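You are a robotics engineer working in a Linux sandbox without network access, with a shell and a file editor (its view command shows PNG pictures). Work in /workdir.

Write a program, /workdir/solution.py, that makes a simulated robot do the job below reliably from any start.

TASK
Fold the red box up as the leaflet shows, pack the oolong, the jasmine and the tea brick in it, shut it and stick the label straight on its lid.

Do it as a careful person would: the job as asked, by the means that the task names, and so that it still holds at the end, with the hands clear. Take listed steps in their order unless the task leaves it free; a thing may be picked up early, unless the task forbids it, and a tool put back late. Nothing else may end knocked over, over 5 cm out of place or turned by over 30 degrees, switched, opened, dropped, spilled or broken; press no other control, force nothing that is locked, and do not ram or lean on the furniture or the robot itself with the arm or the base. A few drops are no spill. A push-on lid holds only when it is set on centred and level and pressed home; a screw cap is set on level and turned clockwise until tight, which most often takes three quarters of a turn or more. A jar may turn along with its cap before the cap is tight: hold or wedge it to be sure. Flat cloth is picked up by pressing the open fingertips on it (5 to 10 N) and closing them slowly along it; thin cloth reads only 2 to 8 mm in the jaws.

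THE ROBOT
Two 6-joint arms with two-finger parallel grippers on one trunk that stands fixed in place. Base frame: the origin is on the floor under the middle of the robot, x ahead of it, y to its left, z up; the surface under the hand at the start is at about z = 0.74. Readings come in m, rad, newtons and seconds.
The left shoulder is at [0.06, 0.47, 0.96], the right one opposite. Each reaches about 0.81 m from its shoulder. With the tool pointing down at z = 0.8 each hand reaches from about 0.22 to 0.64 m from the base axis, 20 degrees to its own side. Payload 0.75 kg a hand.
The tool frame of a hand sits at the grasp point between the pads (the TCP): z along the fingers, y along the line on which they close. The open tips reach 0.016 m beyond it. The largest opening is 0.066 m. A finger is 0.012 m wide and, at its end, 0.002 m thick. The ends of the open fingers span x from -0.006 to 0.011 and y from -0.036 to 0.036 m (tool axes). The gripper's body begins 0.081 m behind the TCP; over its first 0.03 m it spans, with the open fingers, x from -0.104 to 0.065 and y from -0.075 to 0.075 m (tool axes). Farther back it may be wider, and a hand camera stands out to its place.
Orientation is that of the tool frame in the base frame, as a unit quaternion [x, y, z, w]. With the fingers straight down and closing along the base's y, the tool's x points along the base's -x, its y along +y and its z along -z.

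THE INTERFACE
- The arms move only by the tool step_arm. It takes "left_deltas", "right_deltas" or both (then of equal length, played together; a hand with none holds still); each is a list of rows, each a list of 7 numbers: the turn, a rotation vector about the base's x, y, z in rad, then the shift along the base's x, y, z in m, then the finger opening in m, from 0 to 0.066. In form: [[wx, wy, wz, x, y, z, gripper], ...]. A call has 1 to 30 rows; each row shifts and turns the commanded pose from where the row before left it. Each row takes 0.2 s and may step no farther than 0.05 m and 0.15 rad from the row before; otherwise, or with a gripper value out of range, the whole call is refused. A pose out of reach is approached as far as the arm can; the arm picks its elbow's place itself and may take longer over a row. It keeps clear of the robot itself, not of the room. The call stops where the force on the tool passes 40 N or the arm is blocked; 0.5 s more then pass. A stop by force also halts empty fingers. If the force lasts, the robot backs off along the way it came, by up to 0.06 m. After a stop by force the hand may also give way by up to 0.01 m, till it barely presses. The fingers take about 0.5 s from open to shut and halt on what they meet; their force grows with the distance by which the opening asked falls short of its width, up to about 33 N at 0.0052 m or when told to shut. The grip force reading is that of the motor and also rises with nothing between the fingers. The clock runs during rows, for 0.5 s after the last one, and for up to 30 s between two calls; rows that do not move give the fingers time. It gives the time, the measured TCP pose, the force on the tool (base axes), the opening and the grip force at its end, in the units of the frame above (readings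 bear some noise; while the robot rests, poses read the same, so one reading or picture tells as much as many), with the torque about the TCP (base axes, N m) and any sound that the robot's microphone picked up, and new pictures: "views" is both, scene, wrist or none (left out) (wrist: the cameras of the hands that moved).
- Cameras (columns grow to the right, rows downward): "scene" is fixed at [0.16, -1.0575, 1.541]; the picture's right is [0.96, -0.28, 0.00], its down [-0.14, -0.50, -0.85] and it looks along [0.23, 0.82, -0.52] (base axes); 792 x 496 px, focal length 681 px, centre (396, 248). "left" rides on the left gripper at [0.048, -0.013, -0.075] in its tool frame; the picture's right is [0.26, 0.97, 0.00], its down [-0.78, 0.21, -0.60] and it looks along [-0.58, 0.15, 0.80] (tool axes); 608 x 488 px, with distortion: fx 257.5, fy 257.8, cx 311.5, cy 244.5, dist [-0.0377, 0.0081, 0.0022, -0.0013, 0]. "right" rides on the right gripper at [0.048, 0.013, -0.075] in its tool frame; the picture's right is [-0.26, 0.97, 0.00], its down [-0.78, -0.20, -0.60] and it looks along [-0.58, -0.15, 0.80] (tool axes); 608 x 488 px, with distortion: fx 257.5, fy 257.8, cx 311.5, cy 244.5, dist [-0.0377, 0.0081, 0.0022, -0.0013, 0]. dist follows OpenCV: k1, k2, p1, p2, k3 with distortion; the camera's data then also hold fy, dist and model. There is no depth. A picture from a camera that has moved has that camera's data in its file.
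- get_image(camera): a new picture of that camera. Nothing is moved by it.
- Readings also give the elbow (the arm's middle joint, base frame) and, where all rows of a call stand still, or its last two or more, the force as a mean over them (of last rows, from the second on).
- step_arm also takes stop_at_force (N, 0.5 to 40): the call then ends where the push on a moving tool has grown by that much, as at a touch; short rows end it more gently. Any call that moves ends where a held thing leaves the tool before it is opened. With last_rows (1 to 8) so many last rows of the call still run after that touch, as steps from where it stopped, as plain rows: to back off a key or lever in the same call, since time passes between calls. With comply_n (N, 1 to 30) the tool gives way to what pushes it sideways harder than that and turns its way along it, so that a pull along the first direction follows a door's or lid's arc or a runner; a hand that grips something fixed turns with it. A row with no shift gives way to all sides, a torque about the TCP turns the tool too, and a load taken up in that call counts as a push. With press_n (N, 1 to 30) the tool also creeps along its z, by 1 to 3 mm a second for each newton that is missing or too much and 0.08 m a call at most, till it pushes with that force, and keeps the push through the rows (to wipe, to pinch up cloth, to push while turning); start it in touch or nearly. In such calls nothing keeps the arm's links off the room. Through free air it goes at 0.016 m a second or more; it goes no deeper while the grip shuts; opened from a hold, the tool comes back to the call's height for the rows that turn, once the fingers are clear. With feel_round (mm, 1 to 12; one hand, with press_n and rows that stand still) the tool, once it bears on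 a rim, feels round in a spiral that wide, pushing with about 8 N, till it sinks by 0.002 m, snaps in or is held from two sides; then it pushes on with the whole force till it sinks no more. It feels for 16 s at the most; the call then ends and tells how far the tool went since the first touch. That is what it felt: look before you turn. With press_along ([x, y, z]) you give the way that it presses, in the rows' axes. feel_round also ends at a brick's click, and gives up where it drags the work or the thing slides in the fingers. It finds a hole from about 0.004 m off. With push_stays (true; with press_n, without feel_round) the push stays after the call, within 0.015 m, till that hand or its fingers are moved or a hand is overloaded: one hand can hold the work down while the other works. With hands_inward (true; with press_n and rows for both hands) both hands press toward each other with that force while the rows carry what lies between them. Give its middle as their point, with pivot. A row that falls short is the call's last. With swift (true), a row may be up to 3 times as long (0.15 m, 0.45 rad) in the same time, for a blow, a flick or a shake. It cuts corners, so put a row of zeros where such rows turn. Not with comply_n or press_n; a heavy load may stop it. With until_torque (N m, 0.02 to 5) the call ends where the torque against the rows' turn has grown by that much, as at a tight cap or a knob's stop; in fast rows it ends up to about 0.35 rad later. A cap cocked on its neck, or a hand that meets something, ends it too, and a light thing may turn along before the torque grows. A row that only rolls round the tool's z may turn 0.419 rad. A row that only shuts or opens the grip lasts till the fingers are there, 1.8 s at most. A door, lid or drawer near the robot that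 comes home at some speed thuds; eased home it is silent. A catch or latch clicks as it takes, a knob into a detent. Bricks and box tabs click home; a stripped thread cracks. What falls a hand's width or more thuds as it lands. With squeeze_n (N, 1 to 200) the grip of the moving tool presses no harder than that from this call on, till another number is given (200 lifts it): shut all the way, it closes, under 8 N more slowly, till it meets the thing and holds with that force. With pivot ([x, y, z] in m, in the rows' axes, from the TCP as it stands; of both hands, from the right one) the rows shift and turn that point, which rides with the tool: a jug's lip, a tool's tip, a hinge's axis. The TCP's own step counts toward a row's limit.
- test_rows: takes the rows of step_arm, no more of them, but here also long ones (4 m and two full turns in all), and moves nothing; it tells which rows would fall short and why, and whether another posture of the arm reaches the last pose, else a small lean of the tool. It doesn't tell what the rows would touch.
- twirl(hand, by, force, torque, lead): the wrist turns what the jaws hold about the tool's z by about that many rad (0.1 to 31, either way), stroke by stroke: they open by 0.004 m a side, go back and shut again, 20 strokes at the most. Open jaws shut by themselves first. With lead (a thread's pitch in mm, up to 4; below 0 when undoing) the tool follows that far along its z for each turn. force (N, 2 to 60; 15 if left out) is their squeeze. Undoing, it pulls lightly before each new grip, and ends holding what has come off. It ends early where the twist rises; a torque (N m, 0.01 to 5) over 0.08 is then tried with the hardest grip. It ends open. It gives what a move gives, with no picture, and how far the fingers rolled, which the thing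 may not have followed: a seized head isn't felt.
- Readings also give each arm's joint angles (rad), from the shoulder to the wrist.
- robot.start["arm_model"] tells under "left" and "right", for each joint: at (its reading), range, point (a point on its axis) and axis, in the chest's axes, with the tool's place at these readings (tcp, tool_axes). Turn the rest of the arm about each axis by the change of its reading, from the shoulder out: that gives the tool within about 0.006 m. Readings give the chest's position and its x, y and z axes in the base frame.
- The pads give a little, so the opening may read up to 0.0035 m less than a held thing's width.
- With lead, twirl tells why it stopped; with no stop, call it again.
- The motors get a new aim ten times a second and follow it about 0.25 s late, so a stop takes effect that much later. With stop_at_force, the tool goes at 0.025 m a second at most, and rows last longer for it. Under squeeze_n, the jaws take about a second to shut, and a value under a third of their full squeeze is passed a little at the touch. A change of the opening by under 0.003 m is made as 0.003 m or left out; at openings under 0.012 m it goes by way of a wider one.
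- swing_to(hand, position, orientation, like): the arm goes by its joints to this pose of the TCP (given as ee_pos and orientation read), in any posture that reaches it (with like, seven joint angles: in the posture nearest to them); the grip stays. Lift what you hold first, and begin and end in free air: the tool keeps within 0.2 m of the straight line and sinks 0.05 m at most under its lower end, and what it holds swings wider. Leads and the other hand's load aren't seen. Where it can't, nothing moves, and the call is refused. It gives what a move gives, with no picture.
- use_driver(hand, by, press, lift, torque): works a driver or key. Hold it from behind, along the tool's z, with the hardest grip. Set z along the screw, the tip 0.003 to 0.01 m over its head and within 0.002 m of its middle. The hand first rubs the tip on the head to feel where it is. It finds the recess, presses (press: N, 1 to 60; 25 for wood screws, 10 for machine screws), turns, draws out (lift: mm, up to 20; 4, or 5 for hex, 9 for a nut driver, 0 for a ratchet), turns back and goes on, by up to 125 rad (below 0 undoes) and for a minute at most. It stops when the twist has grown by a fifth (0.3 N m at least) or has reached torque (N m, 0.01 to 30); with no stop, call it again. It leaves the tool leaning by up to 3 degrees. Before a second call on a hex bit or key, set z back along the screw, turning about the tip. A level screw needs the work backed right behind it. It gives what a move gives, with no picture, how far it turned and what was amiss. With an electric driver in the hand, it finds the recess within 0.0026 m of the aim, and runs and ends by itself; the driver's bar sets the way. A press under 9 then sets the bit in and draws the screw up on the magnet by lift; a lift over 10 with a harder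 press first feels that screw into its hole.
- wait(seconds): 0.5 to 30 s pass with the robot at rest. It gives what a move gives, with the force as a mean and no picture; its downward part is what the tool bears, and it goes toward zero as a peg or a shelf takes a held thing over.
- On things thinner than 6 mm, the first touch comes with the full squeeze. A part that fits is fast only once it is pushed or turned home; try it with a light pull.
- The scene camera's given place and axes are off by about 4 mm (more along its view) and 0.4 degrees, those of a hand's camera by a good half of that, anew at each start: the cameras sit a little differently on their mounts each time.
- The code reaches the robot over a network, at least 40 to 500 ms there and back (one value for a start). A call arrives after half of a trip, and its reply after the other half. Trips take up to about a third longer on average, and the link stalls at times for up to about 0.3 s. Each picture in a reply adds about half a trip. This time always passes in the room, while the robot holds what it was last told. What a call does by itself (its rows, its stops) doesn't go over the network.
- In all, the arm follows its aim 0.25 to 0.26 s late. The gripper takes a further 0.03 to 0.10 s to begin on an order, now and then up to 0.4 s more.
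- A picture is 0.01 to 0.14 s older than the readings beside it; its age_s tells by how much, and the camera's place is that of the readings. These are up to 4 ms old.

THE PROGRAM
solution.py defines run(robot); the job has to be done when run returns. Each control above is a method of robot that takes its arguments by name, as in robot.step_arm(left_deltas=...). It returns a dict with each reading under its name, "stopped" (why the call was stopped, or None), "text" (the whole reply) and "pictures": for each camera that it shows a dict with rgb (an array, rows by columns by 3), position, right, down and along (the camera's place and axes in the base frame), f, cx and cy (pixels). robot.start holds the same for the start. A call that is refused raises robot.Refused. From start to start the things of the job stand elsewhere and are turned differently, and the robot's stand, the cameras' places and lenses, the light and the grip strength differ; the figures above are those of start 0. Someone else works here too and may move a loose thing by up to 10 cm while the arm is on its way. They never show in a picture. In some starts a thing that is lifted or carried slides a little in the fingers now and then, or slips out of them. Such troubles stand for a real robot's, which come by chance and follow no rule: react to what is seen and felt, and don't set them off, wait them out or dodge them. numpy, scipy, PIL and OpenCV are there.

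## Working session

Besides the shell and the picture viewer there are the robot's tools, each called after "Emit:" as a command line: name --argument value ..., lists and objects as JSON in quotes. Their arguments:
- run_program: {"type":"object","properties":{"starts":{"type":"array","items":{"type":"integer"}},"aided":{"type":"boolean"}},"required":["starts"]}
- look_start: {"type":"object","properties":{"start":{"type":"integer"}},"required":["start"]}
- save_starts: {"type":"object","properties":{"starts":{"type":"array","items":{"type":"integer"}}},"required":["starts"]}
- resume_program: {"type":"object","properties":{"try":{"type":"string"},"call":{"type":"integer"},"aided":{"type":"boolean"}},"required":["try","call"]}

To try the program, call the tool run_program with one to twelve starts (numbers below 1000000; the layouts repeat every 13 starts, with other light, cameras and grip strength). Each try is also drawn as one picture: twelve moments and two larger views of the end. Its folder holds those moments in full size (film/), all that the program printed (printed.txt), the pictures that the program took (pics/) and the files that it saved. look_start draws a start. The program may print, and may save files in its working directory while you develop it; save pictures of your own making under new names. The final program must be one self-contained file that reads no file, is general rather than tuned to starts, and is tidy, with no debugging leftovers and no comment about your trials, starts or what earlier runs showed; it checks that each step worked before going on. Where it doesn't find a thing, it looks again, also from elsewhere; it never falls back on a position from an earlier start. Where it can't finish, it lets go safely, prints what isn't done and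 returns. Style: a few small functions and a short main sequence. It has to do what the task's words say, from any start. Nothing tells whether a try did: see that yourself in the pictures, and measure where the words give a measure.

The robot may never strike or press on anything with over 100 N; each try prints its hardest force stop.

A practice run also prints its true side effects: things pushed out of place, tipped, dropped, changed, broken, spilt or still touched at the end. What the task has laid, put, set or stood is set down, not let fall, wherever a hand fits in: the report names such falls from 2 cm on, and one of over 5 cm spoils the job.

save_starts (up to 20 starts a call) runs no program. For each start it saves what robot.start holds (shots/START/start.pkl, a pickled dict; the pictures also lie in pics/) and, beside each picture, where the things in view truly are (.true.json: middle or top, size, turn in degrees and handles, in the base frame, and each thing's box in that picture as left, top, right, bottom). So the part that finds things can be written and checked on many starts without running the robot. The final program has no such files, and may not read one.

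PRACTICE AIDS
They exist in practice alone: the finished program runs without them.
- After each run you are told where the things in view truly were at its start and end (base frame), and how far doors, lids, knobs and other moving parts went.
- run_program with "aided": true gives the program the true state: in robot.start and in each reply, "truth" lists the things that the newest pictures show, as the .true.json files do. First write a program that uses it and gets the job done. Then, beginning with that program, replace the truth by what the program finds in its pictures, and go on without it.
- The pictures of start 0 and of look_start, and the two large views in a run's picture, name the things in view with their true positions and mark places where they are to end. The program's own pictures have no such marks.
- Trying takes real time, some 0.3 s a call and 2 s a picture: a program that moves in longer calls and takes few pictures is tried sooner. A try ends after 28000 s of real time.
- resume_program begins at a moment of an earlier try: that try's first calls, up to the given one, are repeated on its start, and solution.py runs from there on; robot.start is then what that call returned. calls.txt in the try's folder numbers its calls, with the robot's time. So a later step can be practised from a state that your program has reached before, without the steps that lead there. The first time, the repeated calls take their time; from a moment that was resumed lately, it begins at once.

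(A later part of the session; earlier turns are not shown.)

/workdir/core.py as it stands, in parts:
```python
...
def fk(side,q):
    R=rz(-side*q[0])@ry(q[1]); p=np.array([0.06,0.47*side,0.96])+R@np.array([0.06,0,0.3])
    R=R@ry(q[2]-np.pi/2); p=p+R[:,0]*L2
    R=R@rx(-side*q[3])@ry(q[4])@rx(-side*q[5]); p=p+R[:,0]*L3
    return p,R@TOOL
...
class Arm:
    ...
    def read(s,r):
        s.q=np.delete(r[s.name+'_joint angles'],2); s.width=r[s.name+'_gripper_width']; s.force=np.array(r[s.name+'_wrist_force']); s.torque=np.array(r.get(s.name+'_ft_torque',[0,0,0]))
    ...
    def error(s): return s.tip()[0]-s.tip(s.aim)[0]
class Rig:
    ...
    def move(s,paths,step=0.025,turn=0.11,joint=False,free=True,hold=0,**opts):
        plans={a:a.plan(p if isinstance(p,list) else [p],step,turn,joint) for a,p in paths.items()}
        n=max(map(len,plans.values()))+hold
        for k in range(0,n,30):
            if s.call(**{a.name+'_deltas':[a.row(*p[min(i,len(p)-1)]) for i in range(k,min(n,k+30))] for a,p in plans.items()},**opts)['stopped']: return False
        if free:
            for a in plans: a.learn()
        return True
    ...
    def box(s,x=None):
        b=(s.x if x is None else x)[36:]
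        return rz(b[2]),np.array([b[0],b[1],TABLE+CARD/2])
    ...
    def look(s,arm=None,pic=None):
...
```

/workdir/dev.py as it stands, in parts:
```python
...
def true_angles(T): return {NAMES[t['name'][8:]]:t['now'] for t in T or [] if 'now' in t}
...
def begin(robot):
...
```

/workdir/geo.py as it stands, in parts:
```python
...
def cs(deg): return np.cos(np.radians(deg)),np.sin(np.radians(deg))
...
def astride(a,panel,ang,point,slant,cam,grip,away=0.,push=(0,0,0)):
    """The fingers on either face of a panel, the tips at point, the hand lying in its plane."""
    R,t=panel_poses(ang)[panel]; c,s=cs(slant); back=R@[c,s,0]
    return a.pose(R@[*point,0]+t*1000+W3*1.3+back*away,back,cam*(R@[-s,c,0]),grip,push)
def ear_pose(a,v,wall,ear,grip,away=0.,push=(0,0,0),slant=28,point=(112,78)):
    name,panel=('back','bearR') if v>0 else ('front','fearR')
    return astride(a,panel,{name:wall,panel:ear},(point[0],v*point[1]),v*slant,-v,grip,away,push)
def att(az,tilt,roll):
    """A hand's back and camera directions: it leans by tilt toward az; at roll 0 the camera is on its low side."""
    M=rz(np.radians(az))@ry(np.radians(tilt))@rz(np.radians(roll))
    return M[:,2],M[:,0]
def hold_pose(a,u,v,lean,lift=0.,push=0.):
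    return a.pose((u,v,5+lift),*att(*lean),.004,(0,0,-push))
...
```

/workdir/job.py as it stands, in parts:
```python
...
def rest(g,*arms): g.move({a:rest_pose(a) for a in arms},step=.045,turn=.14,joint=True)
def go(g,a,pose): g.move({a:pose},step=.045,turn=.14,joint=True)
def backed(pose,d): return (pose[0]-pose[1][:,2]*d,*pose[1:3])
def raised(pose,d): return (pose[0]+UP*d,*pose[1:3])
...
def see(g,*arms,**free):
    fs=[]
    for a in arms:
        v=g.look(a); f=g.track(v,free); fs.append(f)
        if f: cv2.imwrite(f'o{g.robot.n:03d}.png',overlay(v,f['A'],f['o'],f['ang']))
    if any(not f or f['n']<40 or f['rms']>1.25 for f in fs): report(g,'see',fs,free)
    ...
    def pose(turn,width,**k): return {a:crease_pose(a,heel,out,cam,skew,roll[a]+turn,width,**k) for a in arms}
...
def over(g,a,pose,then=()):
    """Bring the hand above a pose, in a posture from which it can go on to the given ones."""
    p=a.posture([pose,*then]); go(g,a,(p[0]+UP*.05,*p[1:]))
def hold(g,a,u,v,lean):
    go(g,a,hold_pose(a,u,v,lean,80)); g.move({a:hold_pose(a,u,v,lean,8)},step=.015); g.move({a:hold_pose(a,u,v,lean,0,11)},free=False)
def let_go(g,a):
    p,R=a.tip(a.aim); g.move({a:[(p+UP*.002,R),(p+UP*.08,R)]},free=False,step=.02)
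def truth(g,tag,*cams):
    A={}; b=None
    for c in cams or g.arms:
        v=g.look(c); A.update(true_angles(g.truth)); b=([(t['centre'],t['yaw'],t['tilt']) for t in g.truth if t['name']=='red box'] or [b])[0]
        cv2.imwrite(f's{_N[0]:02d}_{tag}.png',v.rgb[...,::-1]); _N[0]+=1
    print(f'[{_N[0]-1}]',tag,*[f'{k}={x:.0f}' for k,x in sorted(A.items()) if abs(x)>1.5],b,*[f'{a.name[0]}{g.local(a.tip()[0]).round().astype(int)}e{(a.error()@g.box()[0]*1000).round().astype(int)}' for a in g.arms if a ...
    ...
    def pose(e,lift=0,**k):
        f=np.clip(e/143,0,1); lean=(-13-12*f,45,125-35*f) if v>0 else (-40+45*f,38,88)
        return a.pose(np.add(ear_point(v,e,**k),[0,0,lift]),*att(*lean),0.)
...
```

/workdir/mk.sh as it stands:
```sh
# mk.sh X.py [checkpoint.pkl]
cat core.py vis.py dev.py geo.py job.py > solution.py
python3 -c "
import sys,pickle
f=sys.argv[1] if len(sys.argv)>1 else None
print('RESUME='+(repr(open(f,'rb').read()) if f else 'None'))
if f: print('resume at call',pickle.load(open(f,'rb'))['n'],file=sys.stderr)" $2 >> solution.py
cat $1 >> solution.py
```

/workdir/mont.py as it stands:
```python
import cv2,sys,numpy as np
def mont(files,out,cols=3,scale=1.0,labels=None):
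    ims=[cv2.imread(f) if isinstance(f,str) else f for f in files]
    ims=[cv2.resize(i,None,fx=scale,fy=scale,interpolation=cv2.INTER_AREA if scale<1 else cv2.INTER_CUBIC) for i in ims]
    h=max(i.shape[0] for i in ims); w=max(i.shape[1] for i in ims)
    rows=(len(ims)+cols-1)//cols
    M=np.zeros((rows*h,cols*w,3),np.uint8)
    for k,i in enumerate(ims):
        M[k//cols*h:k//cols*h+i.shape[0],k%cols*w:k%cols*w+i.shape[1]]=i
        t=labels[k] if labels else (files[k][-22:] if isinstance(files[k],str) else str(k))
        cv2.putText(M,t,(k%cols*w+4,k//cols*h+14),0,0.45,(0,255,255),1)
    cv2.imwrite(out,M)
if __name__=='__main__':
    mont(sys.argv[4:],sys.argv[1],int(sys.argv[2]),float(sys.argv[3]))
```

View /workdir/v/a.png

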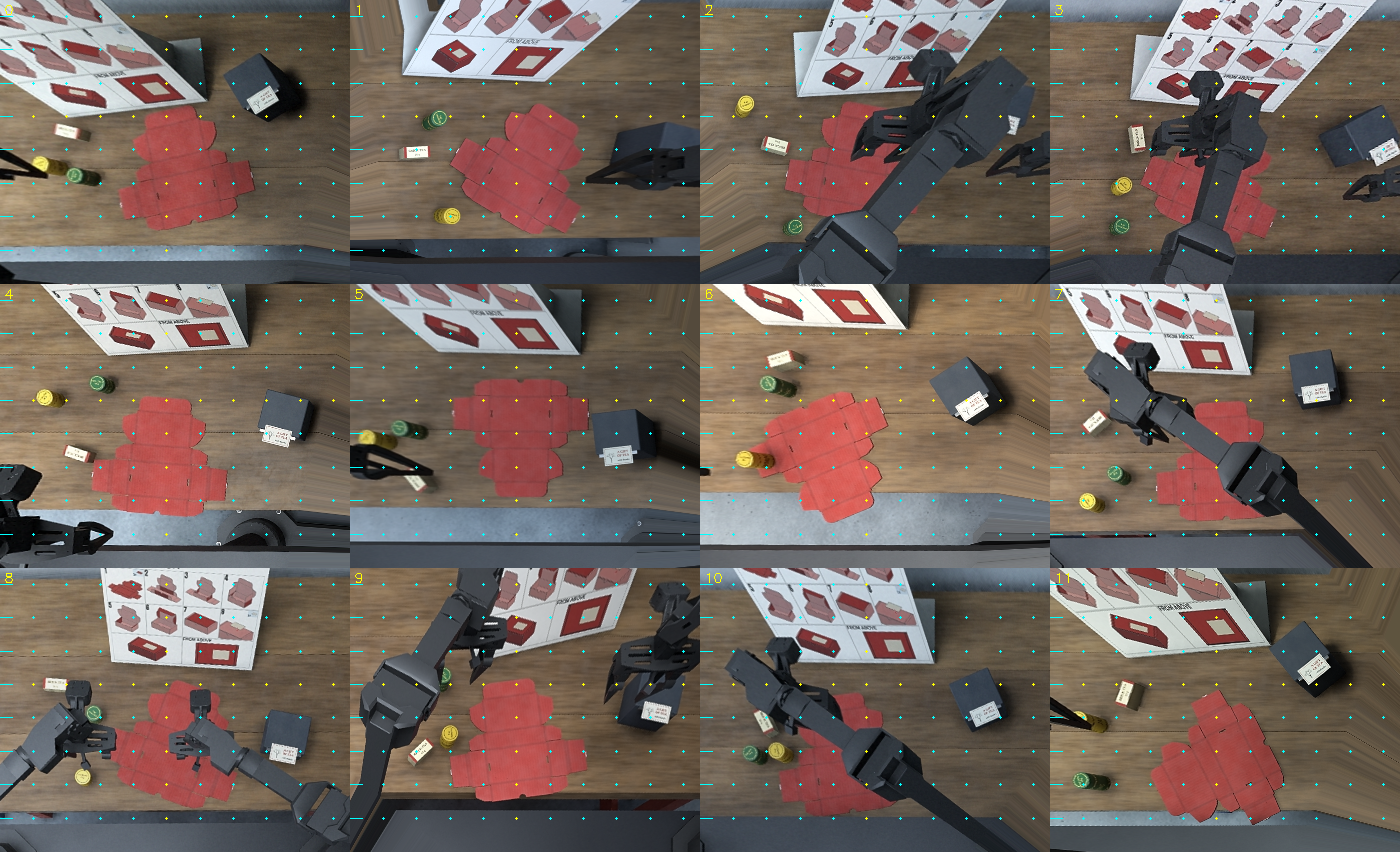

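```bash
cd /workdir
cat > e.py <<'E'
def run(robot):
    g=begin(robot); L,R=g.arms; a=R
    def low(*k,**o): return ear_pose(a,1,*k,slant=10,**o)
    def tr(tag):
        g.look(R); A=true_angles(g.truth)
        if 'bearR' not in A: g.look(L); A=true_angles(g.truth)
        return A.get('bearR',np.nan)
    def tip(e,r=34,t=4.5):
        c,s=cs(e); return a.pose((90+r*c+t*s,72,1.3+r*s-t*c),*att(0,np.interp(e,[30,90,170],[48,40,10]),90),0.)
    hold(g,L,10,0,(-27,34,27))
    go(g,a,low(0,44,.044,50)); g.move({a:low(0,44,.044,2)},step=.01)
    g.move({a:low(0,44,0)},free=False,hold=2,squeeze_n=200); g.move({a:low(0,70,0)},free=False); t=tr(0)
    g.move({a:low(0,50,0)},free=False); g.move({a:low(0,50,.06)},free=False,hold=2); print(t,'->',tr(0))
    g.move({a:low(0,50,.06,50)}); go(g,a,backed(tip(20,50),.03)); g.move({a:[tip(20,50),tip(20)]},step=.01); e0=20
    for e in (60,90,120,135,145,160,175):
        g.move({a:[tip(k) for k in np.linspace(e0,e,7)]},free=False,step=.008); t=tr(0); err=a.error()@g.box()[0]*1000
        e0=max(20,e/2-25); g.move({a:[tip(k) for k in np.linspace(e,e0,7)]},free=False,step=.008); print(e,t,'->',tr(0),err)
    def back(e):
        c,s=cs(e); return a.pose((90+36*c-5*s,72,1.3+36*s+5*c),*att(0,-15,90),0.)
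    r=tr(0); g.move({a:raised(tip(e0),.06)}); g.move({a:raised(back(r+25),.04)}); g.move({a:back(r+25)},step=.01)
    for d in (5,15,30):
        g.move({a:[back(r),back(r-d)]},free=False,step=.005); t=tr(0); g.move({a:[back(r),back(r+25)]},free=False,step=.005); print('back',t,'->',tr(0))
    print(g.robot.swing_to.__doc__); p,Rr=fk(-1,a.q); t0=g.reply['t']
    r=g.robot.swing_to(hand='right',position=list(p+[0,-.05,.1]),orientation=list(Rot.from_matrix(Rr).as_quat())); print(r['t']-t0,np.array(r['right_ee_pos'])-p,r['text'][-300:])
E
sh mk.sh e.py runs/020_start7/ck_ear.pkl
```

```text
resume at call 66
```

Emit:
resume_program --try "020_start7" --call 66 --aided true

```text
start 7: the program ran to its end; ended at 224 s after 59 calls; force stops 0; side effects: gift box is still touched; picture: runs/027_start7/film.png
truly, at the start (base frame, m): red box middle [0.358, -0.025, 0.741], turned -88.0 degrees; oolong middle [0.382, 0.275, 0.758], turned -54.0 degrees; red box inside top [0.362, -0.025, 0.743], turned -88.0 degrees; jasmine middle [0.301, 0.354, 0.758], turned 36.0 degrees; tea brick middle [0.54, 0.345, 0.751], turned 130.0 degrees; label middle [0.579, -0.317, 0.815], turned -82.0 degrees; red box front wall middle [0.281, -0.029, 0.741], turned to 0.0 degrees (shut 90.0, open 0.0); red box right outer wall middle [0.363, -0.144, 0.741], turned to -0.0 degrees (shut 90.0, open 0.0); red box right front ear middle [0.287, -0.141, 0.741], turned to -0.0 degrees (shut 90.0, open 0.0); red box back wall middle [0.435, -0.022, 0.741], turned to -0.0 degrees (shut 90.0, open 0.0); red box right wall top middle [0.364, -0.173, 0.741], turned to -0.0 degrees (shut 90.0, open 0.0); red box right back ear middle [0.438, -0.134, 0.741], turned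 to 0.0 degrees (shut 90.0, open 0.0); red box right inner wall middle [0.365, -0.201, 0.741], turned to 0.0 degrees (shut 90.0, open 0.0); red box left outer wall middle [0.353, 0.094, 0.741], turned to -0.0 degrees (shut 90.0, open 0.0); red box left front ear middle [0.278, 0.084, 0.741], turned to -0.0 degrees (shut 90.0, open 0.0); red box lid middle [0.51, -0.019, 0.741], turned to -0.0 degrees (shut 90.0, open 0.0)
truly, at the end (base frame, m): red box middle [0.362, -0.022, 0.741], turned -88.0 degrees; oolong middle [0.382, 0.275, 0.758], turned -54.0 degrees; red box inside top [0.366, -0.022, 0.743], turned -88.0 degrees; jasmine middle [0.301, 0.354, 0.758], turned 36.0 degrees; tea brick middle [0.54, 0.345, 0.751], turned 130.0 degrees; label middle [0.579, -0.317, 0.815], turned -82.0 degrees; red box front wall middle [0.285, -0.024, 0.742], turned to 0.1 degrees (shut 90.0, open 0.0); red box back wall middle [0.439, -0.019, 0.741], turned to 0.0 degrees (shut 90.0, open 0.0); red box left outer wall middle [0.358, 0.097, 0.742], turned to 0.1 degrees (shut 90.0, open 0.0); red box left front ear middle [0.283, 0.088, 0.742], turned to 0.2 degrees (shut 90.0, open 0.0); red box left back ear middle [0.434, 0.093, 0.742], turned to 0.1 degrees (shut 90.0, open 0.0); red box right outer wall middle [0.365, -0.141, 0.742], turned to 0.1 degrees (shut 90.0, open 0.0); red box left wall top middle [0.357, 0.126, 0.742], turned to 0.3 degrees (shut 90.0, open 0.0); red box right back ear middle [0.44, -0.118, 0.762], turned to 67.1 degrees (shut 90.0, open 0.0); red box right front ear middle [0.289, -0.136, 0.742], turned to 0.0 degrees (shut 90.0, open 0.0); red box right inner wall middle [0.367, -0.197, 0.748], turned to 15.6 degrees (shut 90.0, open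 0.0)
truly, parts that move: red box front wall turns from 90 (shut) to 0 (open) degrees: 0 at the start, 0 to 0.1 on the way, 0.1 at the end; red box right outer wall turns from 90 (shut) to 0 (open) degrees: -0 at the start, -0 to 0.1 on the way, 0.1 at the end; red box right front ear turns from 90 (shut) to 0 (open) degrees: -0 at the start, -0 to -0 on the way, 0 at the end; red box back wall turns from 90 (shut) to 0 (open) degrees: -0 at the start, -0 to 0.4 on the way, 0 at the end; red box right wall top turns from 90 (shut) to 0 (open) degrees: -0 at the start, -0.7 to 0.3 on the way, -0.7 at the end; red box right back ear turns from 90 (shut) to 0 (open) degrees: 0 at the start, 0 to 117.5 on the way, 67.1 at the end; red box right inner wall turns from 90 (shut) to 0 (open) degrees: 0 at the start, 0 to 18.2 on the way, 15.6 at the end; red box left outer wall turns from 90 (shut) to 0 (open) degrees: -0 at the start, -0 to 0.1 on the way, 0.1 at the end
69.6 -> 33.6
60 58.8 -> 33.8 [ 0.9  0.  -1.8]
90 84.6 -> 42.6 [ 2.2 -0.3 -1.9]
120 111.9 -> 57.7 [ 4.8  7.7 -0.9]
135 112.1 -> 61.2 [12.6  7.8  2.6]
145 113.2 -> 63.7 [17.   8.8  4.7]
160 114.8 -> 65.3 [21.9  7.6 10.1]
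175 117.5 -> 67.1 [25.8  7.2 15.1]
back 67.1 -> 67.1
back 67.1 -> 67.1
back 67.1 -> 67.1
None
1.6999999999999886 [-0.  -0.   0.1] ]
right_ft_torque: [0.06, -0.16, -0.11]
right_gripper_width: 0.0
right_finger_force: 23.7
right_joint angles: [0.438, 0.374, 0.0, 1.756, 0.656, 0.937, 3.054]
right_elbow: [0.209, -0.4, 1.218]
chest position: [-0.0002, -0.0, 0.96]
chest axes: [[1.0, 0.0, 0.0002], [0.0, 1.0, 0.0], [-0.0002, 0.0, 1.0]]
```

```bash
cd /workdir; cat > e.py <<'E'
def run(robot):
    g=begin(robot); L,R=g.arms; a=R
    def low(e,grip,away=0): return astride(a,'bearR',{'bearR':e},(112,75),-15,-1,grip,away)
    def tr():
        g.look(R); return true_angles(g.truth).get('bearR',np.nan)
    hold(g,L,40,0,(-27,34,27))
    over(g,a,low(44,.044,50),[low(100,0)]); g.move({a:low(44,.044,2)},step=.01); r=44
    def cycle(top,wait,rel):
        nonlocal r
        g.move({a:low(r,0)},free=False,hold=2,squeeze_n=200); g.move({a:[low(k,0) for k in np.linspace(r,top,4)]},free=False,turn=.14)
        if wait: g.robot.wait(seconds=wait)
        t=tr(); g.move({a:[low(k,0) for k in np.linspace(top,rel,3)]},free=False,turn=.14); t2=tr(); g.move({a:low(rel,.06)},free=False,hold=2); r=tr(); print(top,wait,rel,':',t,t2,'->',r); r=max(r,44)
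        g.move({a:low(r,.06)},free=False)
    for top,wait in ((100,0),(100,0),(100,0),(100,5),(100,25),(100,25)): cycle(top,wait,80)
    g.robot.wait(seconds=30); print('after 30',tr())
    r0=r
    for d in (5,12,22): cycle(r0-d,0,r0-d)
    cycle(100,0,80); cycle(100,0,80)
E
sh mk.sh e.py runs/020_start7/ck_ear.pkl
```

```text
resume at call 66
```

Emit:
resume_program --try "020_start7" --call 66 --aided true

```text
start 7: the program ran to its end; ended at 347 s after 98 calls; force stops 3, the hardest at 51 N; side effects: gift box right inner is still touched; picture: runs/028_start7/film.png
truly, at the start (base frame, m): red box middle [0.358, -0.025, 0.741], turned -88.0 degrees; oolong middle [0.382, 0.275, 0.758], turned -54.0 degrees; red box inside top [0.362, -0.025, 0.743], turned -88.0 degrees; jasmine middle [0.301, 0.354, 0.758], turned 36.0 degrees; tea brick middle [0.54, 0.345, 0.751], turned 130.0 degrees; label middle [0.579, -0.317, 0.815], turned -82.0 degrees; red box front wall middle [0.281, -0.029, 0.741], turned to 0.0 degrees (shut 90.0, open 0.0); red box right outer wall middle [0.363, -0.144, 0.741], turned to -0.0 degrees (shut 90.0, open 0.0); red box right front ear middle [0.287, -0.141, 0.741], turned to -0.0 degrees (shut 90.0, open 0.0); red box back wall middle [0.435, -0.022, 0.741], turned to -0.0 degrees (shut 90.0, open 0.0); red box right wall top middle [0.364, -0.173, 0.741], turned to -0.0 degrees (shut 90.0, open 0.0); red box right back ear middle [0.438, -0.134, 0.741], turned to 0.0 degrees (shut 90.0, open 0.0); red box right inner wall middle [0.365, -0.201, 0.741], turned to 0.0 degrees (shut 90.0, open 0.0); red box left outer wall middle [0.353, 0.094, 0.741], turned to -0.0 degrees (shut 90.0,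 open 0.0); red box left front ear middle [0.278, 0.084, 0.741], turned to -0.0 degrees (shut 90.0, open 0.0); red box lid middle [0.51, -0.019, 0.741], turned to -0.0 degrees (shut 90.0, open 0.0)
truly, at the end (base frame, m): red box middle [0.347, -0.013, 0.742], turned -57.0 degrees; oolong middle [0.382, 0.275, 0.758], turned -54.0 degrees; red box inside top [0.351, -0.011, 0.743], turned -57.0 degrees; jasmine middle [0.301, 0.354, 0.758], turned 36.0 degrees; tea brick middle [0.54, 0.345, 0.751], turned 130.0 degrees; label middle [0.579, -0.317, 0.815], turned -82.0 degrees; red box right wall top middle [0.429, -0.137, 0.742], turned to -4.5 degrees (shut 90.0, open 0.0); red box right inner wall middle [0.444, -0.16, 0.741], turned to 4.0 degrees (shut 90.0, open 0.0); red box right outer wall middle [0.413, -0.113, 0.742], turned to 0.5 degrees (shut 90.0, open 0.0); red box back wall middle [0.412, 0.029, 0.742], turned to -0.0 degrees (shut 90.0, open 0.0); red box right back ear middle [0.472, -0.065, 0.745], turned to 8.8 degrees (shut 90.0, open 0.0); red box left back ear middle [0.349, 0.122, 0.742], turned to 0.9 degrees (shut 90.0, open 0.0); red box left outer wall middle [0.282, 0.086, 0.742], turned to 0.7 degrees (shut 90.0, open 0.0); red box right front ear middle [0.346, -0.148, 0.742], turned to 1.0 degrees (shut 90.0, open 0.0); red box front wall middle [0.283, -0.055, 0.742], turned to 1.3 degrees (shut 90.0, open 0.0); red box lid middle [0.475, 0.071, 0.742], turned to 0.1 degrees (shut 90.0, open 0.0)
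truly, parts that move: red box front wall turns from 90 (shut) to 0 (open) degrees: 0 at the start, 0 to 5.3 on the way, 1.3 at the end; red box right outer wall turns from 90 (shut) to 0 (open) degrees: -0 at the start, -1.7 to 23.1 on the way, 0.5 at the end; red box right front ear turns from 90 (shut) to 0 (open) degrees: -0 at the start, -0 to 1 on the way, 1 at the end; red box back wall turns from 90 (shut) to 0 (open) degrees: -0 at the start, -0.9 to 0.3 on the way, -0 at the end; red box right wall top turns from 90 (shut) to 0 (open) degrees: -0 at the start, -7.4 to 3.7 on the way, -4.5 at the end; red box right back ear turns from 90 (shut) to 0 (open) degrees: 0 at the start, -0.2 to 16.5 on the way, 8.8 at the end; red box right inner wall turns from 90 (shut) to 0 (open) degrees: 0 at the start, 0 to 18.2 on the way, 4 at the end; red box left outer wall turns from 90 (shut) to 0 (open) degrees: -0 at the start, -0 to 2.7 on the way, 0.7 at the end
100 0 80 : 9.9 9.9 -> 7.6
100 0 80 : 13.2 13.2 -> 8.4
100 0 80 : 8.4 8.4 -> 8.4
100 5 80 : 8.5 8.5 -> 8.5
100 25 80 : 8.6 8.6 -> 8.6
100 25 80 : 8.7 8.7 -> 8.7
after 30 8.7
39 0 39 : 8.8 8.8 -> 8.8
32 0 32 : 8.8 8.8 -> 8.8
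STOPPED stopped in row 4 (right hand): the force on the tool passed its limit at 40 N (the readings are from after the stop); the commanded pose is now the measured one
STOPPED stopped in row 3 (right hand): the force on the tool passed its limit at 40 N (the readings are from after the stop); the commanded pose is now the measured one
STOPPED stopped in row 4 (right hand): the force on the tool passed its limit at 51 N (the readings are from after the stop); the commanded pose is now the measured one
22 0 22 : 8.8 8.8 -> 8.8
100 0 80 : 8.8 8.8 -> 8.8
100 0 80 : 8.8 8.8 -> 8.8
```

```bash
cd /workdir; python3 - <<'E'
s=open('e.py').read()
s=s.replace("return astride(a,'bearR',{'bearR':e},(112,75),-15,-1,grip,away)","return ear_pose(a,1,0,e,grip,away,slant=10)")
s=s.replace("over(g,a,low(44,.044,50),[low(100,0)]); g.move({a:low(44,.044,2)},step=.01); r=44","go(g,a,low(44,.044,50)); g.move({a:low(44,.044,2)},step=.01); r=44")
s=s.replace("100","90").replace(",80)",",72)")
s=s.replace("print(top,wait,rel,':',t,t2,'->',r);","print(top,wait,rel,':',t,t2,'->',r); assert r>20;")
open('e.py','w').write(s)
E
sh mk.sh e.py runs/020_start7/ck_ear.pkl
```

```text
resume at call 66
```

Emit:
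resume_program --try "020_start7" --call 66 --aided true

```text
start 7: the program crashed; ended at 147 s after 12 calls; force stops 1, the hardest at 40 N; side effects: none; picture: runs/029_start7/film.png
truly, at the start (base frame, m): red box middle [0.358, -0.025, 0.741], turned -88.0 degrees; oolong middle [0.382, 0.275, 0.758], turned -54.0 degrees; red box inside top [0.362, -0.025, 0.743], turned -88.0 degrees; jasmine middle [0.301, 0.354, 0.758], turned 36.0 degrees; tea brick middle [0.54, 0.345, 0.751], turned 130.0 degrees; label middle [0.579, -0.317, 0.815], turned -82.0 degrees; red box front wall middle [0.281, -0.029, 0.741], turned to 0.0 degrees (shut 90.0, open 0.0); red box right outer wall middle [0.363, -0.144, 0.741], turned to -0.0 degrees (shut 90.0, open 0.0); red box right front ear middle [0.287, -0.141, 0.741], turned to -0.0 degrees (shut 90.0, open 0.0); red box back wall middle [0.435, -0.022, 0.741], turned to -0.0 degrees (shut 90.0, open 0.0); red box right wall top middle [0.364, -0.173, 0.741], turned to -0.0 degrees (shut 90.0, open 0.0); red box right back ear middle [0.438, -0.134, 0.741], turned to 0.0 degrees (shut 90.0, open 0.0); red box right inner wall middle [0.365, -0.201, 0.741], turned to 0.0 degrees (shut 90.0, open 0.0); red box left outer wall middle [0.353, 0.094, 0.741], turned to -0.0 degrees (shut 90.0, open 0.0); red box left front ear middle [0.278, 0.084, 0.741], turned to -0.0 degrees (shut 90.0, open 0.0); red box lid middle [0.51, -0.019, 0.741], turned to -0.0 degrees (shut 90.0, open 0.0)
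truly, at the end (base frame, m): red box middle [0.346, 0.012, 0.742], turned -86.0 degrees; oolong middle [0.382, 0.275, 0.758], turned -54.0 degrees; red box inside top [0.35, 0.012, 0.743], turned -86.0 degrees; jasmine middle [0.301, 0.354, 0.758], turned 36.0 degrees; tea brick middle [0.54, 0.345, 0.751], turned 130.0 degrees; label middle [0.579, -0.317, 0.815], turned -82.0 degrees; red box right back ear middle [0.429, -0.094, 0.747], turned to 15.0 degrees (shut 90.0, open 0.0); red box back wall middle [0.423, 0.017, 0.741], turned to 0.0 degrees (shut 90.0, open 0.0); red box right lid wing middle [0.506, -0.078, 0.742], turned to 0.2 degrees (shut 90.0, open 0.0); red box front wall middle [0.269, 0.007, 0.742], turned to 0.3 degrees (shut 90.0, open 0.0); red box right outer wall middle [0.354, -0.107, 0.742], turned to 0.1 degrees (shut 90.0, open 0.0); red box right wall top middle [0.356, -0.135, 0.742], turned to -0.4 degrees (shut 90.0, open 0.0); red box right inner wall middle [0.358, -0.162, 0.748], turned to 16.4 degrees (shut 90.0, open 0.0); red box left outer wall middle [0.338, 0.131, 0.742], turned to 0.1 degrees (shut 90.0, open 0.0); red box left back ear middle [0.414, 0.129, 0.742], turned to 0.3 degrees (shut 90.0, open 0.0); red box left front ear middle [0.263, 0.119, 0.742], turned to 0.4 degrees (shut 90.0, open 0.0)
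truly, parts that move: red box front wall turns from 90 (shut) to 0 (open) degrees: 0 at the start, 0 to 0.3 on the way, 0.3 at the end; red box right outer wall turns from 90 (shut) to 0 (open) degrees: -0 at the start, -0 to 0.6 on the way, 0.1 at the end; red box right front ear turns from 90 (shut) to 0 (open) degrees: -0 at the start, -0 to -0 on the way, 0 at the end; red box back wall turns from 90 (shut) to 0 (open) degrees: -0 at the start, -0 to -0 on the way, 0 at the end; red box right wall top turns from 90 (shut) to 0 (open) degrees: -0 at the start, -0.4 to 0.3 on the way, -0.4 at the end; red box right back ear turns from 90 (shut) to 0 (open) degrees: 0 at the start, -0.1 to 17 on the way, 15 at the end; red box right inner wall turns from 90 (shut) to 0 (open) degrees: 0 at the start, 0 to 18.2 on the way, 16.4 at the end; red box left outer wall turns from 90 (shut) to 0 (open) degrees: -0 at the start, -0 to 0.7 on the way, 0.1 at the end
STOPPED stopped in row 2 (left hand): the force on the tool passed its limit at 40 N (the readings are from after the stop); the commanded pose is now the measured one
90 0 72 : 15.0 15.0 -> 15.0
Traceback (most recent call last):
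  File "solution.py", line 569, in run
    for top,wait in ((90,0),(90,0),(90,0),(90,5),(90,25),(90,25)): cycle(top,wait,72)
                                                                   ~~~~~^^^^^^^^^^^^^
  File "solution.py", line 567, in cycle
    t=tr(); g.move({a:[low(k,0) for k in np.linspace(top,rel,3)]},free=False,turn=.14); t2=tr(); g.move({a:low(rel,.06)},free=False,hold=2); r=tr(); print(top,wait,rel,':',t,t2,'->',r); assert r>20; r=max(r,44)
                                                                                                                                                                                                 ^^^^
AssertionError
```

```bash
cd /workdir; d=runs/029_start7; tail -14 $d/calls.txt; ls $d/film; python3 mont.py v/a.png 3 0.5 $d/film/0[0-5]*.png
```

```text
65 126.1 s step_arm
66 126.3 s get_image
67 130.7 s step_arm
68 132.4 s step_arm
69 134.0 s step_arm
70 136.9 s step_arm
71 138.7 s step_arm
72 139.7 s step_arm
73 142.1 s step_arm
74 142.3 s get_image
75 144.2 s step_arm
76 144.5 s get_image
77 146.4 s step_arm
78 146.6 s get_image
00_126s.png
01_126s.png
02_134s.png
03_134s.png
04_134s.png
05_134s.png
06_142s.png
07_142s.png
08_142s.png
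09_142s.png
10_147s.png
11_147s.png
```

View /workdir/v/a.png

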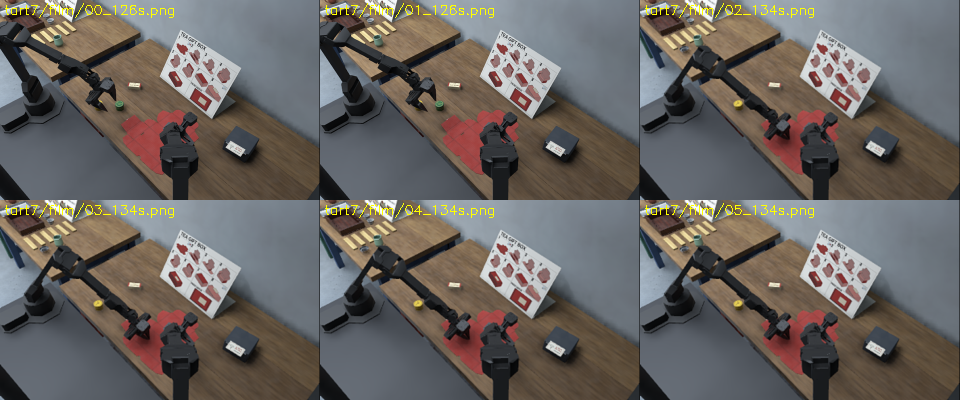

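```bash
cd /workdir; cat > e.py <<'E'
def run(robot):
    g=begin(robot); L,R=g.arms; a=L; lean=(-27,34,27)
    print(a.dead*1000,a.bias*1000)
    for k,(u,v) in enumerate(((40,0),(40,0),(-20,18),(40,0))):
        g.loud=0; rest(g,a); go(g,a,hold_pose(a,u,v,lean,80)); g.loud=1; g.move({a:hold_pose(a,u,v,lean,8)},step=.015)
        if k%2: g.move({a:hold_pose(a,u,v,lean,0,11)},free=False)
        else:
            for f in (.25,.5,.75,1): g.move({a:hold_pose(a,u,v,lean,8-8*f,11*f)},free=False)
        g.loud=0; print('   mean',g.robot.wait(seconds=.5)['left_wrist_force'],np.degrees(a.q)); let_go(g,a)
    print(a.dead*1000,a.bias*1000); truth(g,'end',R)
E
sh mk.sh e.py runs/020_start7/ck_ear.pkl
```

```text
resume at call 66
```

Emit:
resume_program --try "020_start7" --call 66 --aided true

```text
start 7: the program ran to its end; ended at 191 s after 31 calls; force stops 0; side effects: none; picture: runs/030_start7/film.png
truly, at the start (base frame, m): red box middle [0.358, -0.025, 0.741], turned -88.0 degrees; oolong middle [0.382, 0.275, 0.758], turned -54.0 degrees; red box inside top [0.362, -0.025, 0.743], turned -88.0 degrees; jasmine middle [0.301, 0.354, 0.758], turned 36.0 degrees; tea brick middle [0.54, 0.345, 0.751], turned 130.0 degrees; label middle [0.579, -0.317, 0.815], turned -82.0 degrees; red box front wall middle [0.281, -0.029, 0.741], turned to 0.0 degrees (shut 90.0, open 0.0); red box right outer wall middle [0.363, -0.144, 0.741], turned to -0.0 degrees (shut 90.0, open 0.0); red box right front ear middle [0.287, -0.141, 0.741], turned to -0.0 degrees (shut 90.0, open 0.0); red box back wall middle [0.435, -0.022, 0.741], turned to -0.0 degrees (shut 90.0, open 0.0); red box right wall top middle [0.364, -0.173, 0.741], turned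 to -0.0 degrees (shut 90.0, open 0.0); red box right back ear middle [0.438, -0.134, 0.741], turned to 0.0 degrees (shut 90.0, open 0.0); red box right inner wall middle [0.365, -0.201, 0.741], turned to 0.0 degrees (shut 90.0, open 0.0); red box left outer wall middle [0.353, 0.094, 0.741], turned to -0.0 degrees (shut 90.0, open 0.0); red box left front ear middle [0.278, 0.084, 0.741], turned to -0.0 degrees (shut 90.0, open 0.0); red box lid middle [0.51, -0.019, 0.741], turned to -0.0 degrees (shut 90.0, open 0.0)
truly, at the end (base frame, m): red box middle [0.364, -0.024, 0.741], turned -88.0 degrees; oolong middle [0.382, 0.275, 0.758], turned -54.0 degrees; red box inside top [0.368, -0.023, 0.743], turned -88.0 degrees; jasmine middle [0.301, 0.354, 0.758], turned 36.0 degrees; tea brick middle [0.54, 0.345, 0.751], turned 130.0 degrees; label middle [0.579, -0.317, 0.815], turned -82.0 degrees; red box right back ear middle [0.443, -0.132, 0.748], turned to 16.5 degrees (shut 90.0, open 0.0); red box right outer wall middle [0.368, -0.143, 0.742], turned to 0.1 degrees (shut 90.0, open 0.0); red box right wall top middle [0.369, -0.171, 0.742], turned to 0.3 degrees (shut 90.0, open 0.0); red box right inner wall middle [0.37, -0.198, 0.749], turned to 18.2 degrees (shut 90.0, open 0.0); red box left outer wall middle [0.361, 0.095, 0.742], turned to 0.1 degrees (shut 90.0, open 0.0); red box front wall middle [0.288, -0.026, 0.742], turned to 0.1 degrees (shut 90.0, open 0.0); red box right lid wing middle [0.521, -0.119, 0.742], turned to 0.2 degrees (shut 90.0, open 0.0); red box left front ear middle [0.285, 0.086, 0.742], turned to 0.2 degrees (shut 90.0, open 0.0); red box back wall middle [0.441, -0.021, 0.741], turned to -0.0 degrees (shut 90.0,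 open 0.0); red box left wall top middle [0.36, 0.124, 0.742], turned to 0.3 degrees (shut 90.0, open 0.0)
truly, parts that move: red box front wall turns from 90 (shut) to 0 (open) degrees: 0 at the start, 0 to 0.1 on the way, 0.1 at the end; red box right outer wall turns from 90 (shut) to 0 (open) degrees: -0 at the start, -0 to 0.1 on the way, 0.1 at the end; red box right front ear turns from 90 (shut) to 0 (open) degrees: -0 at the start, -0 to -0 on the way, 0 at the end; red box back wall turns from 90 (shut) to 0 (open) degrees: -0 at the start, -0 to 0.1 on the way, -0 at the end; red box right wall top turns from 90 (shut) to 0 (open) degrees: -0 at the start, -0 to 0.3 on the way, 0.3 at the end; red box right back ear turns from 90 (shut) to 0 (open) degrees: 0 at the start, 0 to 16.5 on the way, 16.5 at the end; red box right inner wall turns from 90 (shut) to 0 (open) degrees: 0 at the start, 0 to 18.2 on the way, 18.2 at the end; red box left outer wall turns from 90 (shut) to 0 (open) degrees: -0 at the start, -0 to 0.1 on the way, 0.1 at the end
[ 4.5 13.7 11.2  6.   4.2  4.7] [ -2.1  -6.2   1.1   3.7   5.1 -13.6]
    69 l F[-3.6 -3.3  4.3] T[-17.5  16.6 -13. ] w3.8 g0.0 p[-38.6  -0.5  12.2] e[ 1.4 -0.5 -0.8] r[-0.1  0.1 -0.6]
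    70 l F[3.  3.7 4.3] T[ 9.  -1.3 -2. ] w3.5 g0.0 p[-41.1  -2.1   8.5] e[-1.1 -2.1 -2.5] r[-0.4  0.6 -0.6]
    71 l F[3.  2.8 9.1] T[-1.2 -7.  -3. ] w3.1 g0.1 p[-42.   -1.7   8.7] e[-2.  -1.7 -0.3] r[-0.4  0.4 -0.1]
    72 l F[ 4.9  5.6 11.4] T[-10.8   7.4 -14. ] w3.0 g0.1 p[-41.2  -2.4   8.9] e[-1.2 -2.4  1.9] r[-0.3  0.3 -0.7]
    73 l F[ 4.2  4.7 16.2] T[ -3.8   6.1 -11. ] w2.7 g0.1 p[-41.7  -2.3   7.9] e[-1.7 -2.3  2.9] r[-0.2  0.5 -0.7]
   mean [4.9, -3.6, 17.1] [ 54.3  38.2 101.3  33.7   8.4 -63.4]
    78 l F[-5.6 -5.1  4.3] T[-19.4  18.7 -11. ] w3.8 g0.1 p[-41.3  -2.9  11.3] e[-1.3 -2.9 -1.7] r[-0.1  0.5 -0.3]
    79 l F[-1.2  0.2 19.3] T[ 1.8 -5.1 -1. ] w2.9 g0.0 p[-41.7  -2.6   7.6] e[-1.7 -2.6  2.6] r[-0.4  0.3 -0.3]
   mean [-1.0, 4.1, 17.7] [ 54.4  38.2 101.4  33.8   8.2 -63. ]
    84 l F[-7.3 -5.7  4.3] T[-14.3  22.5  -7. ] w3.0 g0.1 p[20.3 15.9 12.6] e[ 0.3 -2.1 -0.4] r[-0.5  0.2  0.2]
    85 l F[8.2 3.9 8.1] T[ -9.6  13.3 -10. ] w2.7 g0.0 p[19.7 16.4  9. ] e[-0.3 -1.6 -2. ] r[-0.1  0.3 -0.4]
    86 l F[ 6.5  1.8 10.6] T[-1.8  7.1 -1. ] w2.6 g0.0 p[20.  15.2  8.5] e[-0.  -2.8 -0.5] r[-0.1  0.3 -0.5]
    87 l F[ 7.5  2.7 12.7] T[-7.   0.2 -2. ] w2.3 g0.1 p[19.9 15.1  8.4] e[-0.1 -2.9  1.4] r[ 0.2  0.5 -0.7]
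    88 l F[ 3.2  0.9 17.1] T[ 33.7 -40.1   3. ] w1.9 g0.1 p[19.6 15.4  8.4] e[-0.4 -2.6  3.4] r[ 0.2  0.6 -0.6]
   mean [0.3, -2.3, 15.7] [ 56.7  46.3  83.7  11.3  16.8 -39.1]
    93 l F[-3.6 -3.8  4.1] T[-17.5  15.6 -12. ] w3.7 g0.2 p[-40.4  -0.5  14.4] e[-0.4 -0.5  1.4] r[ 0.1  0.1 -0.1]
    94 l F[ 0.7  2.4 16. ] T[32.8 -6.1  7. ] w3.0 g0.0 p[-40.9  -2.4   7.9] e[-0.9 -2.4  2.9] r[-0.5  0.1 -0.7]
   mean [1.7, -1.6, 16.9] [ 54.2  38.3 101.3  37.3   8.4 -66.9]
[ 2.4 15.2  6.5  7.2  5.2  9.1] [ -4.8  -4.5   7.2  25.7   5.1 -21.7]
[0] end bearR=16 innerR=18 ([0.364, -0.024, 0.741], -88.0, 0) l[-42  -1  80]e[-2 -1 -5] r[118  70  71]e[1 1 7]
```

```bash
cd /workdir; cat > e.py <<'E'
def run(robot):
    g=begin(robot); L,R=g.arms; a=R
    def low(e,grip,away=0): return ear_pose(a,1,0,e,grip,away,slant=10)
    def tr():
        g.look(R); return true_angles(g.truth).get('bearR',np.nan)
    hold(g,L,40,0,(-20,15,20))
    go(g,a,low(44,.05,50)); see(g,a,bearR=4); g.move({a:low(44,.05,20)},step=.012); see(g,a,bearR=4); g.move({a:low(44,.05,2)},step=.01); r=44
    def cycle(top,wait,rel):
        nonlocal r
        g.move({a:low(r,0)},free=False,hold=2,squeeze_n=200); g.move({a:[low(k,0) for k in np.linspace(r,top,4)]},free=False,turn=.14)
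        if wait: g.robot.wait(seconds=wait)
        t=tr(); g.move({a:[low(k,0) for k in np.linspace(top,rel,3)]},free=False,turn=.14); t2=tr(); g.move({a:low(rel,.06)},free=False,hold=2); r=tr(); print(top,wait,rel,':',t,t2,'->',r); assert r>20; r=max(r,44)
        g.move({a:low(r,.06)},free=False)
    for top,wait in ((90,0),(90,0),(90,0),(90,5),(90,25),(90,25)): cycle(top,wait,72)
    g.robot.wait(seconds=30); print('after 30',tr())
    r0=r
    for d in (5,12): cycle(r0-d,0,r0-d)
    cycle(90,0,72); cycle(90,0,72)
E
sh mk.sh e.py runs/020_start7/ck_ear.pkl
```

```text
resume at call 66
```

Emit:
resume_program --try "020_start7" --call 66 --aided true

```text
start 7: the program ran to its end; ended at 329 s after 93 calls; force stops 0; side effects: gift box is still touched; picture: runs/031_start7/film.png
truly, at the start (base frame, m): red box middle [0.358, -0.025, 0.741], turned -88.0 degrees; oolong middle [0.382, 0.275, 0.758], turned -54.0 degrees; red box inside top [0.362, -0.025, 0.743], turned -88.0 degrees; jasmine middle [0.301, 0.354, 0.758], turned 36.0 degrees; tea brick middle [0.54, 0.345, 0.751], turned 130.0 degrees; label middle [0.579, -0.317, 0.815], turned -82.0 degrees; red box front wall middle [0.281, -0.029, 0.741], turned to 0.0 degrees (shut 90.0, open 0.0); red box right outer wall middle [0.363, -0.144, 0.741], turned to -0.0 degrees (shut 90.0, open 0.0); red box right front ear middle [0.287, -0.141, 0.741], turned to -0.0 degrees (shut 90.0, open 0.0); red box back wall middle [0.435, -0.022, 0.741], turned to -0.0 degrees (shut 90.0, open 0.0); red box right wall top middle [0.364, -0.173, 0.741], turned to -0.0 degrees (shut 90.0, open 0.0); red box right back ear middle [0.438, -0.134, 0.741], turned to 0.0 degrees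 (shut 90.0, open 0.0); red box right inner wall middle [0.365, -0.201, 0.741], turned to 0.0 degrees (shut 90.0, open 0.0); red box left outer wall middle [0.353, 0.094, 0.741], turned to -0.0 degrees (shut 90.0, open 0.0); red box left front ear middle [0.278, 0.084, 0.741], turned to -0.0 degrees (shut 90.0, open 0.0); red box lid middle [0.51, -0.019, 0.741], turned to -0.0 degrees (shut 90.0, open 0.0)
truly, at the end (base frame, m): red box middle [0.365, -0.022, 0.741], turned -88.0 degrees; oolong middle [0.382, 0.275, 0.758], turned -54.0 degrees; red box inside top [0.369, -0.021, 0.743], turned -88.0 degrees; jasmine middle [0.301, 0.354, 0.758], turned 36.0 degrees; tea brick middle [0.54, 0.345, 0.751], turned 130.0 degrees; label middle [0.579, -0.317, 0.815], turned -82.0 degrees; red box right back ear middle [0.445, -0.122, 0.759], turned to 52.9 degrees (shut 90.0, open 0.0); red box left outer wall middle [0.36, 0.097, 0.742], turned to 0.7 degrees (shut 90.0, open 0.0); red box right lid wing middle [0.522, -0.115, 0.742], turned to 0.1 degrees (shut 90.0, open 0.0); red box right outer wall middle [0.37, -0.14, 0.742], turned to 0.1 degrees (shut 90.0, open 0.0); red box front wall middle [0.288, -0.025, 0.742], turned to 0.1 degrees (shut 90.0, open 0.0); red box right wall top middle [0.371, -0.169, 0.742], turned to -0.6 degrees (shut 90.0, open 0.0); red box back wall middle [0.442, -0.018, 0.742], turned to 0.2 degrees (shut 90.0, open 0.0); red box left front ear middle [0.284, 0.087, 0.742], turned to 0.5 degrees (shut 90.0, open 0.0); red box right inner wall middle [0.372, -0.196, 0.748], turned to 15.7 degrees (shut 90.0, open 0.0); red box left wall top middle [0.358, 0.126, 0.742], turned to 0.3 degrees (shut 90.0, open 0.0)
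truly, parts that move: red box front wall turns from 90 (shut) to 0 (open) degrees: 0 at the start, 0 to 0.1 on the way, 0.1 at the end; red box right outer wall turns from 90 (shut) to 0 (open) degrees: -0 at the start, -0 to 0.1 on the way, 0.1 at the end; red box right front ear turns from 90 (shut) to 0 (open) degrees: -0 at the start, -0 to -0 on the way, 0 at the end; red box back wall turns from 90 (shut) to 0 (open) degrees: -0 at the start, -0 to 1.8 on the way, 0.2 at the end; red box right wall top turns from 90 (shut) to 0 (open) degrees: -0 at the start, -0.7 to 0.3 on the way, -0.6 at the end; red box right back ear turns from 90 (shut) to 0 (open) degrees: 0 at the start, 0 to 91.1 on the way, 52.9 at the end; red box right inner wall turns from 90 (shut) to 0 (open) degrees: 0 at the start, 0 to 18.2 on the way, 15.7 at the end; red box left outer wall turns from 90 (shut) to 0 (open) degrees: -0 at the start, -0 to 0.7 on the way, 0.7 at the end
90 0 72 : 90.4 71.8 -> 45.6
90 0 72 : 90.6 72.1 -> 48.4
90 0 72 : 91.1 72.1 -> 50.2
90 5 72 : 90.9 72.2 -> 52.4
90 25 72 : 91.1 71.7 -> 52.9
90 25 72 : 91.1 71.9 -> 52.9
after 30 52.9
47.9 0 47.9 : 47.5 47.4 -> 47.4
40.9 0 40.9 : 40.2 40.1 -> 42.0
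90 0 72 : 90.0 71.5 -> 52.9
90 0 72 : 90.4 71.7 -> 52.9
```

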